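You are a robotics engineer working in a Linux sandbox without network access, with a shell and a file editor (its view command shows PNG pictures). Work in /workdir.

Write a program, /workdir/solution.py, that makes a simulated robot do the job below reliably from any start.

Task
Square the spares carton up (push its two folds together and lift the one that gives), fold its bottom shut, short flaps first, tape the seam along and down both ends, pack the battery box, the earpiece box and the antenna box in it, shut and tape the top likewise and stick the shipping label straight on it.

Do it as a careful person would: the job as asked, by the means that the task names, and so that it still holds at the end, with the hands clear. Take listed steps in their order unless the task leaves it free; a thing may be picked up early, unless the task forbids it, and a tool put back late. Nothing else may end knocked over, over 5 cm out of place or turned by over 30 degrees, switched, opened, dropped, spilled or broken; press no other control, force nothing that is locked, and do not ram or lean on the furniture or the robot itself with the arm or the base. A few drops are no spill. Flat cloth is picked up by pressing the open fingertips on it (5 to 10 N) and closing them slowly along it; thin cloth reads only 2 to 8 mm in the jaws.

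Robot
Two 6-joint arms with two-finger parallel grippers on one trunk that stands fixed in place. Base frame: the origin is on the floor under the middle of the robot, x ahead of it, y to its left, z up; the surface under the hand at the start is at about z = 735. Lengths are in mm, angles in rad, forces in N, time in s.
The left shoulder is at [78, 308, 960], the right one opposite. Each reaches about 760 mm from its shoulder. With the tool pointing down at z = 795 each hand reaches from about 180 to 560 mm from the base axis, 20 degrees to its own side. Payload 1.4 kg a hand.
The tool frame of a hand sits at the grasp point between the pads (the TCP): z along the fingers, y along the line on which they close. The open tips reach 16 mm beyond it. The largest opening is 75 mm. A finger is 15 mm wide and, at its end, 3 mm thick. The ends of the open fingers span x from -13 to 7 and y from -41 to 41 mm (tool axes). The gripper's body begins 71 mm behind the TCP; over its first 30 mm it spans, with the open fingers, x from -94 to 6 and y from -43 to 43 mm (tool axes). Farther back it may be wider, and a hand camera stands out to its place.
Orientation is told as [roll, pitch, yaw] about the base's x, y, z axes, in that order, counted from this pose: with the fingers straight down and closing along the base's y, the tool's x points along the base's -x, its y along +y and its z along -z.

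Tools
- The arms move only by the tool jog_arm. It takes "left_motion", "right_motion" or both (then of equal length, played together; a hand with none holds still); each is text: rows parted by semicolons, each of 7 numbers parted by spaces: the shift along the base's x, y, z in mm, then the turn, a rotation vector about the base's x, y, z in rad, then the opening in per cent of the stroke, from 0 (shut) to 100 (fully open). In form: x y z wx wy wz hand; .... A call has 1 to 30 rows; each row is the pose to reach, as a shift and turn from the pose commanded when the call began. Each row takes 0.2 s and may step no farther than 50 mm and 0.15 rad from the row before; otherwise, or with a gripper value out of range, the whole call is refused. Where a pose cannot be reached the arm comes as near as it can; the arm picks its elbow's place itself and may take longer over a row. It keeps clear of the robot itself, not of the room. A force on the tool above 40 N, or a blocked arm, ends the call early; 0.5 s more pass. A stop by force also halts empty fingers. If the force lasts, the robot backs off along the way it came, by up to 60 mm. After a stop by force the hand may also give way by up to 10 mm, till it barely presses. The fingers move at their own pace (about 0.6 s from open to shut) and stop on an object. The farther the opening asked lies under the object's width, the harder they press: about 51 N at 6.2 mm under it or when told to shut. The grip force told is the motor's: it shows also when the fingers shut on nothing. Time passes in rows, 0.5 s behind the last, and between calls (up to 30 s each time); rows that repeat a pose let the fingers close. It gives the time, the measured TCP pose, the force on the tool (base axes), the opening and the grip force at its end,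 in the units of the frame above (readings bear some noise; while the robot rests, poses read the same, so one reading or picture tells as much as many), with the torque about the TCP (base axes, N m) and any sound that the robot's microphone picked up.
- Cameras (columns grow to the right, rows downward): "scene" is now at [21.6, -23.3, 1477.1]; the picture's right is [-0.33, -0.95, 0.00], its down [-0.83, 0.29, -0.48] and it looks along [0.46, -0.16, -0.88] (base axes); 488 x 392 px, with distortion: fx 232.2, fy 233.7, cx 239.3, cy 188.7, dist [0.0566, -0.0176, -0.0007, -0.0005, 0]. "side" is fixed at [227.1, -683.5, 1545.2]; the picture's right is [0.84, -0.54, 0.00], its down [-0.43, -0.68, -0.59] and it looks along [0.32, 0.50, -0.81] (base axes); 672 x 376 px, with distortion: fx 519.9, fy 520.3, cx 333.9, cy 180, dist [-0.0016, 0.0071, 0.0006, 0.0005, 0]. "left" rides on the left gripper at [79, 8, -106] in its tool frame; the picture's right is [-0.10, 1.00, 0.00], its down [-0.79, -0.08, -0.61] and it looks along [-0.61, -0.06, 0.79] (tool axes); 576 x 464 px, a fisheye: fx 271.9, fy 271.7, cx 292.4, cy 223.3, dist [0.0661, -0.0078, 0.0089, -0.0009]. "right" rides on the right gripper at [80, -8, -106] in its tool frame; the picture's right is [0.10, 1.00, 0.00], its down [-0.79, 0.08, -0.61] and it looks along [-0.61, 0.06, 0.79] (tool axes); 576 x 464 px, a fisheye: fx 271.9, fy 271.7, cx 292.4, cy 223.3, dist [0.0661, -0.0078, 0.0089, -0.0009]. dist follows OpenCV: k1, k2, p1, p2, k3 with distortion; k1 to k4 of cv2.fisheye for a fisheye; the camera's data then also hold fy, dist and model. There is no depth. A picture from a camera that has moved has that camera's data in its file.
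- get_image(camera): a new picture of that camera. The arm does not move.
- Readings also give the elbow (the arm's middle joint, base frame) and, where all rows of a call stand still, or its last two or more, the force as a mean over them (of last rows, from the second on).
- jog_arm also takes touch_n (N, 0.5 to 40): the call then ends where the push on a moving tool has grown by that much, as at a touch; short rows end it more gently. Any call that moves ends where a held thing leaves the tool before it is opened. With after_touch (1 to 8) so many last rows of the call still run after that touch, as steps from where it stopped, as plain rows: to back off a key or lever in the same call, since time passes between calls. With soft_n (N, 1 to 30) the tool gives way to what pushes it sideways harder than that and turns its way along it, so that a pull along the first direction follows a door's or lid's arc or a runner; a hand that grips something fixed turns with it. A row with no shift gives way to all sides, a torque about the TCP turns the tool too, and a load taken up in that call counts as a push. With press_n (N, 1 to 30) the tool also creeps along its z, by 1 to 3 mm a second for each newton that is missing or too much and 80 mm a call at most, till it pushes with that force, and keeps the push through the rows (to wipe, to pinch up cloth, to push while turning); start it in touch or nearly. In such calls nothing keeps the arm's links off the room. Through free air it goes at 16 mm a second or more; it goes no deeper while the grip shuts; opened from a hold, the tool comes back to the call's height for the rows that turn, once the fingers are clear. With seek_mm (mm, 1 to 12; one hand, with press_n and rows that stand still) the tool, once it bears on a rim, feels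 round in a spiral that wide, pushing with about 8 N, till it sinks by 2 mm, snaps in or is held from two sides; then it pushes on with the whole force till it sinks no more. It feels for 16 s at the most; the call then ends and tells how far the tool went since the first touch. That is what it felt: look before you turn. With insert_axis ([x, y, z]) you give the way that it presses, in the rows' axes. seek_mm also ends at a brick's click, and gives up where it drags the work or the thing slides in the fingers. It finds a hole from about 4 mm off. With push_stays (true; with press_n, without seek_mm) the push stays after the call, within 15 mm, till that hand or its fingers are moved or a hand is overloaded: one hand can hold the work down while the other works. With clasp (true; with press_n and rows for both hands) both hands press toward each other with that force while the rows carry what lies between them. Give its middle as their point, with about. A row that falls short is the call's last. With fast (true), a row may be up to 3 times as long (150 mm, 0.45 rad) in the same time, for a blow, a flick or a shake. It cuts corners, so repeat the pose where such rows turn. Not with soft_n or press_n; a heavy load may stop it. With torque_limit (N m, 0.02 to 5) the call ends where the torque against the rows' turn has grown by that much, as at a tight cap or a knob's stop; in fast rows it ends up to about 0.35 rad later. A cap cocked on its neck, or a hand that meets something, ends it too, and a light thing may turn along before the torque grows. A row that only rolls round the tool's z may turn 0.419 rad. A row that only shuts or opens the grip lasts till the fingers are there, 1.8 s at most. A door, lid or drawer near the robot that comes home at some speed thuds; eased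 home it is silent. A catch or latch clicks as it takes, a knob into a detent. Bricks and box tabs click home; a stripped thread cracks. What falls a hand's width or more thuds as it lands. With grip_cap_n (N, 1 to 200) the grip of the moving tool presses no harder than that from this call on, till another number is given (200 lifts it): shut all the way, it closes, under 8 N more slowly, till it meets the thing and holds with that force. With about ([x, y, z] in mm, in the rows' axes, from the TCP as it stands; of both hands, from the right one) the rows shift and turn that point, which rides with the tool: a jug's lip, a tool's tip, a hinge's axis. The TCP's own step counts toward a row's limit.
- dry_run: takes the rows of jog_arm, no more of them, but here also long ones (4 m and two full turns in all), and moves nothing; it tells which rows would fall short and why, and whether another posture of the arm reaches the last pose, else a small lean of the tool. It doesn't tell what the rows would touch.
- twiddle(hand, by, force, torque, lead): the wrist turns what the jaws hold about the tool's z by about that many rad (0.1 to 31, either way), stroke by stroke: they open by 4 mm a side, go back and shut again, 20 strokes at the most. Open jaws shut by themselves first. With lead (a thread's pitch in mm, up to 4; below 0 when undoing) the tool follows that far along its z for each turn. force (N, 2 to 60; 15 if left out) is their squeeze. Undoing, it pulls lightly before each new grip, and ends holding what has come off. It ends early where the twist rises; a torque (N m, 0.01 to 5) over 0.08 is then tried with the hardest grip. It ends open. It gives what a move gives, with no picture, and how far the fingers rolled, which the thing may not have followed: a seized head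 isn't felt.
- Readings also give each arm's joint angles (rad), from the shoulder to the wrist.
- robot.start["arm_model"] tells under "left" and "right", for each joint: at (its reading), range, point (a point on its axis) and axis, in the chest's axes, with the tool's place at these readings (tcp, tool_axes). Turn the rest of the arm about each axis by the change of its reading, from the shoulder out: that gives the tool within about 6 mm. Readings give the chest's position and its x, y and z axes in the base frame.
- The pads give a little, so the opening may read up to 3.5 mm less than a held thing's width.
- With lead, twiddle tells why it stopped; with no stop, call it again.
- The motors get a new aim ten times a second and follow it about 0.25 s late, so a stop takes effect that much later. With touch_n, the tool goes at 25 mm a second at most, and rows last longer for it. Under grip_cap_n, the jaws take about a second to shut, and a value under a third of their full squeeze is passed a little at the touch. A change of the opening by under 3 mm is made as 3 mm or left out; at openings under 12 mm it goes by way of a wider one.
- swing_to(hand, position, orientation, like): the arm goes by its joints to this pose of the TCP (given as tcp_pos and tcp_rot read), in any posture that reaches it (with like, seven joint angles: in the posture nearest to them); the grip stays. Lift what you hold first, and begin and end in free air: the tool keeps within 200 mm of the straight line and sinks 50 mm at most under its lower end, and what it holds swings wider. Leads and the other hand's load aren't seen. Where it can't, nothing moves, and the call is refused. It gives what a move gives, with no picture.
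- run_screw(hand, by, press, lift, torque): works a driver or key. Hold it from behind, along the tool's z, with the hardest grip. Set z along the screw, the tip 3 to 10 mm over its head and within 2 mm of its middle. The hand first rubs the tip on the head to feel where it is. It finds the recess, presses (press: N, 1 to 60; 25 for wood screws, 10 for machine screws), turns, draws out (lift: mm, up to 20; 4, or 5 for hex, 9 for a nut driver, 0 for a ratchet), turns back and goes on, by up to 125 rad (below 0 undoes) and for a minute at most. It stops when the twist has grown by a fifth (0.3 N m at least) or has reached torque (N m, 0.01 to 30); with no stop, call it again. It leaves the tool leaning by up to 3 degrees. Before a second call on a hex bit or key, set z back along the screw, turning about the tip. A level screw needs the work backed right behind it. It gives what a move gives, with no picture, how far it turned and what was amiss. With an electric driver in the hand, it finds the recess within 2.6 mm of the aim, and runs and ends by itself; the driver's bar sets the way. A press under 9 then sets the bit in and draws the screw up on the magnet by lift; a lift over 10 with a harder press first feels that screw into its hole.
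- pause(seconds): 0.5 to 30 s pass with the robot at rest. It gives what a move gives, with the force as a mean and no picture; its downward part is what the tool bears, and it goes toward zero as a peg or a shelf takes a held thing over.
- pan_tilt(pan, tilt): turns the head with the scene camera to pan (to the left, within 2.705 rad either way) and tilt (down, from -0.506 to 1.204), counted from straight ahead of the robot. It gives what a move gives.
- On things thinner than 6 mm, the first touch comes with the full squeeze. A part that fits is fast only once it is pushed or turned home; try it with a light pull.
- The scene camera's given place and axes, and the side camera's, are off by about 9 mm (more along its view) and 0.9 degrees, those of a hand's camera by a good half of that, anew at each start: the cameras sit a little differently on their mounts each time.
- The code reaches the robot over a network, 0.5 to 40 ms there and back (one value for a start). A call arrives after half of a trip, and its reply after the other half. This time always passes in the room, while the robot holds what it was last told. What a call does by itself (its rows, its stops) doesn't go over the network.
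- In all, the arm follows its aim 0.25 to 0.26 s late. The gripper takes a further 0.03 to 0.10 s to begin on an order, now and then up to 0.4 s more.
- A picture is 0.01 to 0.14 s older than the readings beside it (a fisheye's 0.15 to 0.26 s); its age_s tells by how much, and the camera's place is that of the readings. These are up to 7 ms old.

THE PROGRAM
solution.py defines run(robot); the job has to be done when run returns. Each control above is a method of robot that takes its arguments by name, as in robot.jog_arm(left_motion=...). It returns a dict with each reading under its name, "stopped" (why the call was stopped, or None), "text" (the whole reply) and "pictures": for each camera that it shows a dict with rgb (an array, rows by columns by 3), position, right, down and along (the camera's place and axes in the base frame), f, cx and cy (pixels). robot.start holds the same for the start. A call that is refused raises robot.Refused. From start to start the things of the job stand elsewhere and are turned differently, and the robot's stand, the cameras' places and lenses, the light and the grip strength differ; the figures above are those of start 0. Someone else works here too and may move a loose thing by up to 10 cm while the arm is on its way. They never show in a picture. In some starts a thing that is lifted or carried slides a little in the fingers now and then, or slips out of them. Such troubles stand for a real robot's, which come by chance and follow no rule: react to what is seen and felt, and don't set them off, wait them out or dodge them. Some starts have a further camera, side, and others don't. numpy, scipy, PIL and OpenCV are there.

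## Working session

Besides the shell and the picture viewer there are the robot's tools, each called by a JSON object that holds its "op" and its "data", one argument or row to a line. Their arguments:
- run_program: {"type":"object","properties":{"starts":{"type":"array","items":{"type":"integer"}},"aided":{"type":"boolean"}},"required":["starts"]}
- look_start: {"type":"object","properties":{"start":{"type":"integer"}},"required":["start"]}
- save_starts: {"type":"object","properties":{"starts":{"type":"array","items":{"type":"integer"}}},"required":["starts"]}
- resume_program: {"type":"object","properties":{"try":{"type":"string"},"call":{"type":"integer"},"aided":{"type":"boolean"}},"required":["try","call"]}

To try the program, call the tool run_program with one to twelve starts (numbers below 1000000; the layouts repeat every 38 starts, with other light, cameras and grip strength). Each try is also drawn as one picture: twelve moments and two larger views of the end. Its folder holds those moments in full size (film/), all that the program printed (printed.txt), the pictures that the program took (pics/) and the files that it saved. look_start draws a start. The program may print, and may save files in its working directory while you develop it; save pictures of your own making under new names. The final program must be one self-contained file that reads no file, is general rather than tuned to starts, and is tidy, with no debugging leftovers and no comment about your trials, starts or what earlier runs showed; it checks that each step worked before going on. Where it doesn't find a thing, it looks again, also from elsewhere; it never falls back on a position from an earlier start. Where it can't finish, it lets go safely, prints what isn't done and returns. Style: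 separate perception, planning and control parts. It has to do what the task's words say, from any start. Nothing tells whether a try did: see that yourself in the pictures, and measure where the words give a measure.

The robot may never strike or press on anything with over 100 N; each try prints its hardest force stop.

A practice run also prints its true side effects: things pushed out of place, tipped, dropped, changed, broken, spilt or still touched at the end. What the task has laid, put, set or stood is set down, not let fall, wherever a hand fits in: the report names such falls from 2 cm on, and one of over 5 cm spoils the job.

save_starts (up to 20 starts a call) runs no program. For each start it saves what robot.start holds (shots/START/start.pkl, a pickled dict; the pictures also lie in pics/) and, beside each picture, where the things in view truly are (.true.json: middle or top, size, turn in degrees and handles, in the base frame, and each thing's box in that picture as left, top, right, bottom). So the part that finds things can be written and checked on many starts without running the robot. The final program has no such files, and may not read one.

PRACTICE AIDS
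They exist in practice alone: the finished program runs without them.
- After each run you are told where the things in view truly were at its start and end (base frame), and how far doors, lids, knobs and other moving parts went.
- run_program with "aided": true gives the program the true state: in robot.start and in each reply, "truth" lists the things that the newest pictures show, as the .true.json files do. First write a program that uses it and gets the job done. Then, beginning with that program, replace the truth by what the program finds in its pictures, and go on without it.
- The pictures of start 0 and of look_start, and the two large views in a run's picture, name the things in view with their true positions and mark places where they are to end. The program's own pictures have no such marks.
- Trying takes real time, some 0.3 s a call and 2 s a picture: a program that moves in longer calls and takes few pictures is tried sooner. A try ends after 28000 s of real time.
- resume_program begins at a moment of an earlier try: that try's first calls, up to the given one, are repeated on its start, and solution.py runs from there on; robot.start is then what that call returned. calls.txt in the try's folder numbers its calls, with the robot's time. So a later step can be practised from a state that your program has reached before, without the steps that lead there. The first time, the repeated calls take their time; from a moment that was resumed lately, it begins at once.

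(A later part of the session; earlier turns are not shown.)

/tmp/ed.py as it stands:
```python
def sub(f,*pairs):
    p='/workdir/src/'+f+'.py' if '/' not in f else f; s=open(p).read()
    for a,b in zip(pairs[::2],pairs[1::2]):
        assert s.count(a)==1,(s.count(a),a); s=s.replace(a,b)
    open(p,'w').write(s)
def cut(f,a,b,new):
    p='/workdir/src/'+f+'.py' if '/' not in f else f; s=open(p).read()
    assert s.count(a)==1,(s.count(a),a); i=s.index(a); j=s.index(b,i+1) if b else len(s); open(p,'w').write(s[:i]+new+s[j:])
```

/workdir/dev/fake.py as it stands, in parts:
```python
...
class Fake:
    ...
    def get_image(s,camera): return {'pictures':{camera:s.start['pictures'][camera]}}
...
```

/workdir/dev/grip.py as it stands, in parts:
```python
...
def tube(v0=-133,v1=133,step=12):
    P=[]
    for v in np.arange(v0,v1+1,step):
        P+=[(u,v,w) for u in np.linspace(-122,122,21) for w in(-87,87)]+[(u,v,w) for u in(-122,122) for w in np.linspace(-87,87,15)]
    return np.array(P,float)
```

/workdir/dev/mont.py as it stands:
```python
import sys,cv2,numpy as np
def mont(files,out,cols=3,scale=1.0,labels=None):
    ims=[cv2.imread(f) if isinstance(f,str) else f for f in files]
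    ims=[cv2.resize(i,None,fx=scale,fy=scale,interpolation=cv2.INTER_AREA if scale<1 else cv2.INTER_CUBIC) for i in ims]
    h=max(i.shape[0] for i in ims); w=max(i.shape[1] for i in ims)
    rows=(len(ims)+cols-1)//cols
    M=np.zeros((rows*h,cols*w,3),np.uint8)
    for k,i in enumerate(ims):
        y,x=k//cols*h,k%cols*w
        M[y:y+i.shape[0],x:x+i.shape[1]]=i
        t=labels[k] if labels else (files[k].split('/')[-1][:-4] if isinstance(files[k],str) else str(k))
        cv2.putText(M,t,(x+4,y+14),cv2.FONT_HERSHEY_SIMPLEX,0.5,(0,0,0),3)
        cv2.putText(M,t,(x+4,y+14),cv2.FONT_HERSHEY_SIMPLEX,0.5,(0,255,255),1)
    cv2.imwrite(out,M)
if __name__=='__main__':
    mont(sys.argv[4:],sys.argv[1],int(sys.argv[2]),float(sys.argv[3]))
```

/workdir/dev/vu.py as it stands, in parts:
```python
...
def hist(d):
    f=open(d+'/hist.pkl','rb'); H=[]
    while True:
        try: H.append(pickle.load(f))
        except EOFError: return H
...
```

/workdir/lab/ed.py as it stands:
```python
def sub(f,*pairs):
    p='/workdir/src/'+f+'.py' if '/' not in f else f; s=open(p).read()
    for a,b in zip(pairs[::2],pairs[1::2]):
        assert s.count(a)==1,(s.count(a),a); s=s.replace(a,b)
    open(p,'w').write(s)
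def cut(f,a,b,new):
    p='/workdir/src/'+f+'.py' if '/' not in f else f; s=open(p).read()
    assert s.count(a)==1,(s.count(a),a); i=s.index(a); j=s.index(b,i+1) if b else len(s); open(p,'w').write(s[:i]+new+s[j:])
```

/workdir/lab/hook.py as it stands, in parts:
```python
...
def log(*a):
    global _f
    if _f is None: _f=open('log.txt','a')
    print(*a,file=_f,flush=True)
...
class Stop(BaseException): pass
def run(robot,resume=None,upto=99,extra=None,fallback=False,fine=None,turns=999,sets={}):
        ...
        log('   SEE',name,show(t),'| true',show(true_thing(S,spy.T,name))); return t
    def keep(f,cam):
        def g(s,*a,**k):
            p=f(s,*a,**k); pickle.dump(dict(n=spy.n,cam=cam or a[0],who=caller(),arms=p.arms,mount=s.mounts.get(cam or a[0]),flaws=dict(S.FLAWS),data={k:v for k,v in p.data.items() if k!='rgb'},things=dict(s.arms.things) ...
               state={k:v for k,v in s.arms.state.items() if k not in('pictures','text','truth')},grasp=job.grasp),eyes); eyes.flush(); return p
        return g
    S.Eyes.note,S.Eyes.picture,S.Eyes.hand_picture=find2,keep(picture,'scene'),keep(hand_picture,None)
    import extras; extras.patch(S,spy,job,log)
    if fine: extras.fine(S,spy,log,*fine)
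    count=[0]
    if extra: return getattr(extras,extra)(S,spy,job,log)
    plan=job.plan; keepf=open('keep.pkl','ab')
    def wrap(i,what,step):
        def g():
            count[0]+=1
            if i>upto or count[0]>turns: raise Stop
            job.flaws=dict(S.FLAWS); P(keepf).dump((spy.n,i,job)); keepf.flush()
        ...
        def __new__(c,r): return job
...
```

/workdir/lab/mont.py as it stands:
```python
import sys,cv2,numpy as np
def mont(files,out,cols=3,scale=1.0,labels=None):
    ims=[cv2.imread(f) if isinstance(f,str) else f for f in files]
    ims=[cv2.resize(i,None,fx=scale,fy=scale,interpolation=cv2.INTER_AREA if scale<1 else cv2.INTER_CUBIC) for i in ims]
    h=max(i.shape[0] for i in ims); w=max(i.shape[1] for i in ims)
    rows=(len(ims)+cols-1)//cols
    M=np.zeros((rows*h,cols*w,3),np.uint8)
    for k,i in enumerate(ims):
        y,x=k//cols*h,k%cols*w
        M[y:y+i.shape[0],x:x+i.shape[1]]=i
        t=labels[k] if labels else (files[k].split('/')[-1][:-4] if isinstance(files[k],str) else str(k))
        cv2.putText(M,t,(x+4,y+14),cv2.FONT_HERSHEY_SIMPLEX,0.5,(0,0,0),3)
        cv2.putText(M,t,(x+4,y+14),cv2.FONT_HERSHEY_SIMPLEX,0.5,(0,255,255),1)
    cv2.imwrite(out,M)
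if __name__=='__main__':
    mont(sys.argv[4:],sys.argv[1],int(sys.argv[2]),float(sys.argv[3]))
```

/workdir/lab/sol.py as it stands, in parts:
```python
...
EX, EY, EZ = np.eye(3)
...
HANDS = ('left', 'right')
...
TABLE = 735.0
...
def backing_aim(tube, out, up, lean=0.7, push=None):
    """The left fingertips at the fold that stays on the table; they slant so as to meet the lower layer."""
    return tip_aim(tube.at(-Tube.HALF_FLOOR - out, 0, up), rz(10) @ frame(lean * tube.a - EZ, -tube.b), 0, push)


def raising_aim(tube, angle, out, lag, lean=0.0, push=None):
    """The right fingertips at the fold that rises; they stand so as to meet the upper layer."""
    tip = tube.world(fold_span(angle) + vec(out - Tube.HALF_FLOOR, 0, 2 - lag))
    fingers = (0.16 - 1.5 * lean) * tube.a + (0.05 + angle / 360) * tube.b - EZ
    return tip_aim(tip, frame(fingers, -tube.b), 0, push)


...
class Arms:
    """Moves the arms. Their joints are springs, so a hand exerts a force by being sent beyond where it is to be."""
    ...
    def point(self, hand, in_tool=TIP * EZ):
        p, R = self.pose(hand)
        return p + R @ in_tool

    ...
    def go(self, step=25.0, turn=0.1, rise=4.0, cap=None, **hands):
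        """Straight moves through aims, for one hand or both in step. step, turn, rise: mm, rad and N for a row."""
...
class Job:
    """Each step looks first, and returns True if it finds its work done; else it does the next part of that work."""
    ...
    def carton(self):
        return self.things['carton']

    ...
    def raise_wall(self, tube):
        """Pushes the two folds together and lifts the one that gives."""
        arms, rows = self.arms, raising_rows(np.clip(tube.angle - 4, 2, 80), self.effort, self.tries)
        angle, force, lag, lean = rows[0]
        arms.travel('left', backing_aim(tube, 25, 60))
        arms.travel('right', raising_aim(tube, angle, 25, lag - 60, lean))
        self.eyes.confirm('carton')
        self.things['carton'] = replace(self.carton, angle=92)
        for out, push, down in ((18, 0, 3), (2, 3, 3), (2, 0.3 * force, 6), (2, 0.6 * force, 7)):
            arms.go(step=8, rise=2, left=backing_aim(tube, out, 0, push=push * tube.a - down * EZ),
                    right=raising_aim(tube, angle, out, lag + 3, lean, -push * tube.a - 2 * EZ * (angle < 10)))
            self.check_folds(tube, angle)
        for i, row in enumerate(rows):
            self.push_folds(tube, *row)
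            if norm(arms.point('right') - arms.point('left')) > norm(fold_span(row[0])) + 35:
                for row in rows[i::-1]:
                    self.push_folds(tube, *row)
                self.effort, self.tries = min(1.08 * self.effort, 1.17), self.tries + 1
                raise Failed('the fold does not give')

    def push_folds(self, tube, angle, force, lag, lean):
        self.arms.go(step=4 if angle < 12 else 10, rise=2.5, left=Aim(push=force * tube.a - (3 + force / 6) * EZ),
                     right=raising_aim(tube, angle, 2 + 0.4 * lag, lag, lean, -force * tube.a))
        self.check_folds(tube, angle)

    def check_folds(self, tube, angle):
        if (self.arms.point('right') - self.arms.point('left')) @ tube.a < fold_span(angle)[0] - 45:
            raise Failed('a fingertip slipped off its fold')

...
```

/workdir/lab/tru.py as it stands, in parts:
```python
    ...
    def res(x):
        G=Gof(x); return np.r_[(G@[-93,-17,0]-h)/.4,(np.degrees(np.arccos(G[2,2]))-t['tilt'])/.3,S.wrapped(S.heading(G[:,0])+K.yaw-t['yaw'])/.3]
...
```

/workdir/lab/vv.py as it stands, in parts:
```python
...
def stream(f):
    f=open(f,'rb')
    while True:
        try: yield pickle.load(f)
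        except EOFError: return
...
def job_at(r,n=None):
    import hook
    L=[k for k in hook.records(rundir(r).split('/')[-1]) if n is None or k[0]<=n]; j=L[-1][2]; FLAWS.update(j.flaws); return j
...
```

{"op": "resume_program", "data": {
  "try": "117_start2006",
  "call": 125,
  "aided": true
}}

```text
start 2006: the program ran to its end; ended at 177 s after 5 calls; force stops 0; side effects: ship carton is still touched; ship carton back is still touched; picture: runs/126_start2006/film.png
truly, at the start (base frame, mm): spares carton middle [378.0, -159.0, 737.0], turned -68.0 degrees; battery box middle [296.0, 177.0, 749.0], turned -69.0 degrees; spares carton inside top [336.0, -175.0, 823.0], turned -68.0 degrees; earpiece box middle [503.0, 55.0, 751.0], turned -156.0 degrees; antenna box middle [541.0, 181.0, 748.0], turned -9.0 degrees; shipping label middle [608.0, 64.0, 810.0], turned -104.0 degrees; spares carton left bottom flap middle [281.0, -159.0, 744.0], turned to 0.0 degrees (shut 90.0, open 0.0); spares carton front bottom flap middle [290.0, -193.0, 737.0], turned to 0.0 degrees (shut 90.0, open 0.0); spares carton left wall middle [365.0, -126.0, 744.0], turned to 2.0 degrees (shut 90.0, open 0.0); spares carton left top flap middle [448.0, -93.0, 744.0], turned to 0.0 degrees (shut 90.0, open 0.0); spares carton back bottom flap middle [353.0, -351.0, 747.0], turned to 0.0 degrees (shut 90.0, open 0.0); spares carton back wall middle [440.0, -317.0, 747.0], turned to 178.0 degrees (shut 90.0, open 0.0); spares carton front top flap middle [465.0, -124.0, 737.0], turned to 0.0 degrees (shut 90.0, open 0.0); spares carton right bottom flap middle [370.0, -383.0, 740.0], turned to -0.0 degrees (shut 90.0, open 0.0); spares carton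 right wall middle [453.0, -350.0, 740.0], turned to 2.0 degrees (shut 90.0, open 0.0); spares carton back top flap middle [527.0, -282.0, 747.0], turned to 0.0 degrees (shut 90.0, open 0.0)
truly, at the end (base frame, mm): spares carton middle [414.0, -183.0, 739.0], turned -97.0 degrees; battery box middle [296.0, 177.0, 749.0], turned -69.0 degrees; spares carton inside top [369.0, -180.0, 826.0], turned -97.0 degrees; earpiece box middle [522.0, 108.0, 751.0], turned 173.0 degrees; antenna box middle [541.0, 181.0, 748.0], turned -9.0 degrees; shipping label middle [608.0, 64.0, 810.0], turned -104.0 degrees; spares carton right wall middle [390.0, -387.0, 738.0], turned to 2.0 degrees (shut 90.0, open 0.0); spares carton left wall middle [418.0, -148.0, 747.0], turned to 2.0 degrees (shut 90.0, open 0.0); spares carton back wall middle [394.0, -352.0, 746.0], turned to 178.0 degrees (shut 90.0, open 0.0); spares carton left bottom flap middle [329.0, -138.0, 747.0], turned to 0.0 degrees (shut 90.0, open 0.0); spares carton right bottom flap middle [300.0, -376.0, 738.0], turned to -0.0 degrees (shut 90.0, open 0.0); spares carton left top flap middle [507.0, -159.0, 747.0], turned to 0.0 degrees (shut 90.0, open 0.0); red tape gun middle [400.0, -627.0, 764.0], turned 42.0 degrees; spares carton back top flap middle [487.0, -363.0, 746.0], turned to 0.0 degrees (shut 90.0, open 0.0); spares carton front bottom flap middle [321.0, -172.0, 739.0], turned to 0.0 degrees (shut 90.0, open 0.0); spares carton back bottom flap middle [301.0, -341.0, 746.0], turned to 0.0 degrees (shut 90.0, open 0.0)
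truly, parts that move: spares carton left bottom flap turns from 90 (shut) to 0 (open) degrees: 0 at the start, 0 to 0 on the way, 0 at the end; spares carton front bottom flap turns from 90 (shut) to 0 (open) degrees: 0 at the start, 0 to 0 on the way, 0 at the end; spares carton left wall turns from 90 (shut) to 0 (open) degrees: 2 at the start, 2 to 2 on the way, 2 at the end; spares carton left top flap turns from 90 (shut) to 0 (open) degrees: 0 at the start, 0 to 0 on the way, 0 at the end; spares carton back bottom flap turns from 90 (shut) to 0 (open) degrees: 0 at the start, 0 to 0 on the way, 0 at the end; spares carton back wall turns from 90 (shut) to 0 (open) degrees: 178 at the start, 178 to 178 on the way, 178 at the end; spares carton front top flap turns from 90 (shut) to 0 (open) degrees: 0 at the start, 0 to 0 on the way, 0 at the end; spares carton right bottom flap turns from 90 (shut) to 0 (open) degrees: -0 at the start, -0 to -0 on the way, -0 at the end
[420.5, -55.7, 748.0] [-0.558, -0.014, 0.021] [-4.5, 7.5, 4.5] [383.2, -472.8, 753.1] [-0.166, -0.012, -0.059] [3.3, -3.7, -0.3]
folds [ 5.1 -3.3] [414.0, -183.0, 739.0] -97.0
```

```bash
cd /workdir && export OMP_NUM_THREADS=1 PYTHONPATH=$PYTHONPATH:lab:tmp && cat > tmp/a.py <<'E'
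from vv import *
for r in sys.argv[1:]:
  for d in sorted(glob.glob('/workdir/runs/%03d_start*'%int(r))):
    rr=r+'/'+d.split('start')[1]; j=job_at(rr); A=Arms.__new__(Arms); out=[]; k=0
    for n,f,kw,st,who in stream(d+'/hist.pkl'):
        if f=='get_image' and who.startswith('raise_wall'): k=0; out.append('|')
        if f in('get_image','pan_tilt') or not who.startswith(('raise_wall')): continue
        A.state=st; k+=1
        if out and k<=4: out.append('%.1f/%.1f'%tuple(A.point(h)[2]-735 for h in HANDS))
    print(rr,*out)
E
python3 tmp/a.py 116 113 106 2>&1 | cut -c1-200
```

```text
116/1038 | 2.1/1.7 3.1/1.5 3.5/0.9 4.3/0.4 | 1.4/149.0 3.6/147.2 1.2/145.8 0.9/146.1
116/146 | -3.1/-0.1 -2.6/-1.3 -2.5/-1.7 -1.4/-1.5
116/149 | -2.5/-0.3 -1.6/-0.1 -1.4/-0.4 -0.4/-0.8
116/150 | -0.5/0.2 0.1/-1.5 0.1/-2.3 1.4/-2.4
116/152 | -2.8/2.3 -1.5/2.0 -1.6/1.6 -0.7/1.3
116/153 | -5.3/2.3 -4.3/2.2 -4.6/1.8 -3.8/1.3
116/154 | -2.8/-1.1 -2.6/-2.9 -1.8/-3.3 -0.6/-3.5
116/155 | -4.3/-1.8 -4.2/-2.0 -4.0/-2.3 -3.3/-2.4
116/156 | -2.2/2.8 -1.7/2.7 -1.8/2.8 -1.2/2.3
116/157 | -4.0/2.8 -2.3/2.9 -2.7/2.4 -1.8/2.0
116/158 | -2.7/-0.6 -1.8/-0.7 -1.6/-0.9 -0.6/-1.4
116/160 | -2.1/0.7 -1.4/0.7 -0.7/0.5 0.2/-0.1 | -2.5/148.2 -0.1/147.6 -3.1/145.9 -3.0/146.1
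113/1038
113/128 | -0.1/0.6 0.9/0.1 0.5/0.1 1.8/-0.4
113/129 | -5.0/-0.8 -2.4/-0.7 -2.2/-1.4 -1.5/-1.6
113/130 | -2.8/3.4 -0.7/3.6 -1.0/2.9 -0.0/2.6
113/134 | -3.5/3.2 -2.5/3.1 -2.4/2.7 -1.1/2.3
113/135 | -2.1/-0.1 -0.8/0.1 -1.4/-1.0 -0.6/-1.3
113/136 | 1.2/0.3 2.6/0.1 2.2/0.0 3.1/-0.9
113/139 | 0.8/-0.3 1.3/-1.0 1.6/-1.3 2.8/-1.7
113/140 | -4.3/3.5 -3.0/3.4 -3.3/2.8 -1.8/2.6
113/142 | -3.2/1.8 -2.7/2.0 -2.9/1.4 -2.2/0.8
113/143 | -1.8/2.0 -0.9/1.7 -0.9/1.8 0.2/1.1
113/144 | 0.5/-0.2 0.8/-2.2 0.9/-2.5 1.8/-2.6
106/1 | -3.6/4.0 -2.0/3.8 -2.9/3.7 -1.7/3.0
106/18 | -1.1/-1.1 0.4/-1.6 1.0/-1.7 1.8/-2.9
106/2 | 1.0/-1.7 1.2/-2.8 2.7/-3.1 3.9/-3.9
106/27
106/31 | -2.3/2.0 -1.4/1.9 -0.8/1.6 0.5/1.2
106/34 | -4.9/-0.2 -4.5/-2.4 -4.3/-2.8 -2.9/-3.2 | -5.5/146.7 -5.0/146.4 -6.1/145.2 -6.1/146.3
106/37 | -2.3/0.7 -2.0/0.4 -1.4/0.5 -0.8/0.0
106/4 | -2.2/3.4 -1.3/3.4 -1.5/3.3 -0.9/3.0
106/5 | -3.2/1.6 -2.1/1.1 -2.5/0.6 -1.5/0.2
106/6 | -3.8/1.1 -3.1/0.7 -2.7/1.0 -1.7/0.5
106/7 | -3.4/-0.7 -1.1/-0.6 -1.2/-1.0 -0.3/-1.4
106/8 | -3.2/1.5 -2.7/1.3 -2.5/0.8 -1.0/0.7
```

```bash
cd /workdir && export OMP_NUM_THREADS=1 PYTHONPATH=$PYTHONPATH:lab:tmp && python3 - <<'E'
from ed import *
sub('job','''        for out, push, down in ((18, 0, 3), (2, 3, 3), (2, 0.3 * force, 6), (2, 0.6 * force, 7)):
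            arms.go(step=8, rise=2, left=backing_aim(tube, out, 0, push=push * tube.a - down * EZ),
                    right=raising_aim(tube, angle, out, lag + 3, lean, -push * tube.a - 2 * EZ * (angle < 10)))
            self.check_folds(tube, angle)
''','''        self.meet_folds(tube, rows[0], 20, 0, 5, 6)
        self.meet_folds(tube, rows[0], 14, 0, 5, 6)
        if angle < 10:
            rows[:, 2] -= np.clip(arms.point('right')[2] - TABLE, -7, 5)
        for push, *downs in ((4, 4, 3), (0.3 * force, 6, 2), (0.6 * force, 7, 1)):
            self.meet_folds(tube, rows[0], 2, push, *downs)
''','''    def push_folds(self''','''    def meet_folds(self, tube, row, out, push, left_down, right_down):
        """The fingertips slide in on the table: one that still sank as it touched would rock the flat carton."""
        angle, _, lag, lean = row
        self.arms.go(step=8, rise=2, left=backing_aim(tube, out, 0, push=push * tube.a - left_down * EZ),
                     right=raising_aim(tube, angle, out, lag + 3, lean, -push * tube.a - right_down * (angle < 10) * EZ))
        self.check_folds(tube, angle)

    def push_folds(self''')
E
cat >> lab/extras.py <<'E'
def ramp(S,spy,log):
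    push=S.Job.push_folds; done=[]
    def push2(s,tube,angle,force,lag,lean):
        if angle<4 and not done:
            done.append(1); res=[]
            for F in (16,18,20,22,24,26,28):
                push(s,tube,4,F,lag,lean); T={}
                for c in ('left','right'): spy.get_image(camera=c); T.update(spy.T)
                a=[t['now'] for n,t in T.items() if n.endswith(('right wall','left wall'))][0]
                if a>3: break
                pts=[(x,T[n]['centre'][2]-z) for part,x,z in (('front',0,736.8),('left',-35,743.6),('back',170,746.6),('right',205,739.8)) for n in T if n.startswith('spares carton '+part)]
                res.append(round(float(np.polyval(np.polyfit(*np.transpose(pts),1),-120)),1))
            log('SQ',F,a,'lag %.1f'%lag,res); return
        push(s,tube,angle,force,lag,lean)
    S.Job.push_folds=push2
E
sed -i 's/^    if fine: extras.fine(S,spy,log,\*fine)/&\n    if getattr(S,"PATCH",None): getattr(extras,S.PATCH)(S,spy,log)/' lab/hook.py
python3 lab/build.py dev upto=2 "sets=dict(PATCH='ramp')"; grep -h -B22 "does not give" runs/113_start128/log.txt | cut -c1-150 | head -12
```

```text
3059 lines; 1 long
unused globals: []
#394 t710 grip_box<take_box  L[405 229 758] F[2 1 0] w32.9   
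#395 t712 take_box<pack  L[403 228 826] F[ 0  0 -2] w32.9   
#396 t717 take_box<pack  L[ 442 -136 1034] F[-7  8 -5] w32.9   | 426 -94 -65.0 U sk-2.1 LRFB 1 0 1 4
#397 take_box<pack pic scene
#398 take_box<pack pic scene
#399 t721 put_box<pack  L[ 448 -142  814] F[0 2 1] w32.9   | 426 -94 -65.0 U sk-2.1 LRFB ? 0 1 4
#400 t723 put_box<pack  L[ 441 -129  768] F[ 2 -3  4] w32.9   
#401 t728 put_box<pack  L[ 453 -149  772] F[0 0 0] w33.1   
#402 t729 put_box<pack  L[ 444 -134  773] F[-1  1 -2] w33.1   
#403 t731 put_box<pack  L[ 444 -136  774] F[ 0  0 -1] w43.2   
#404 t733 put_box<pack  L[ 441 -128  812] F[ 4 -4 -1] w43.2   
#405 t736 put_box<pack  L[ 446 -140  971] F[ 1 -1  0] w43.2   | 426 -94 -65.0 U sk-2.1 LRFB 1 0 1 4
```

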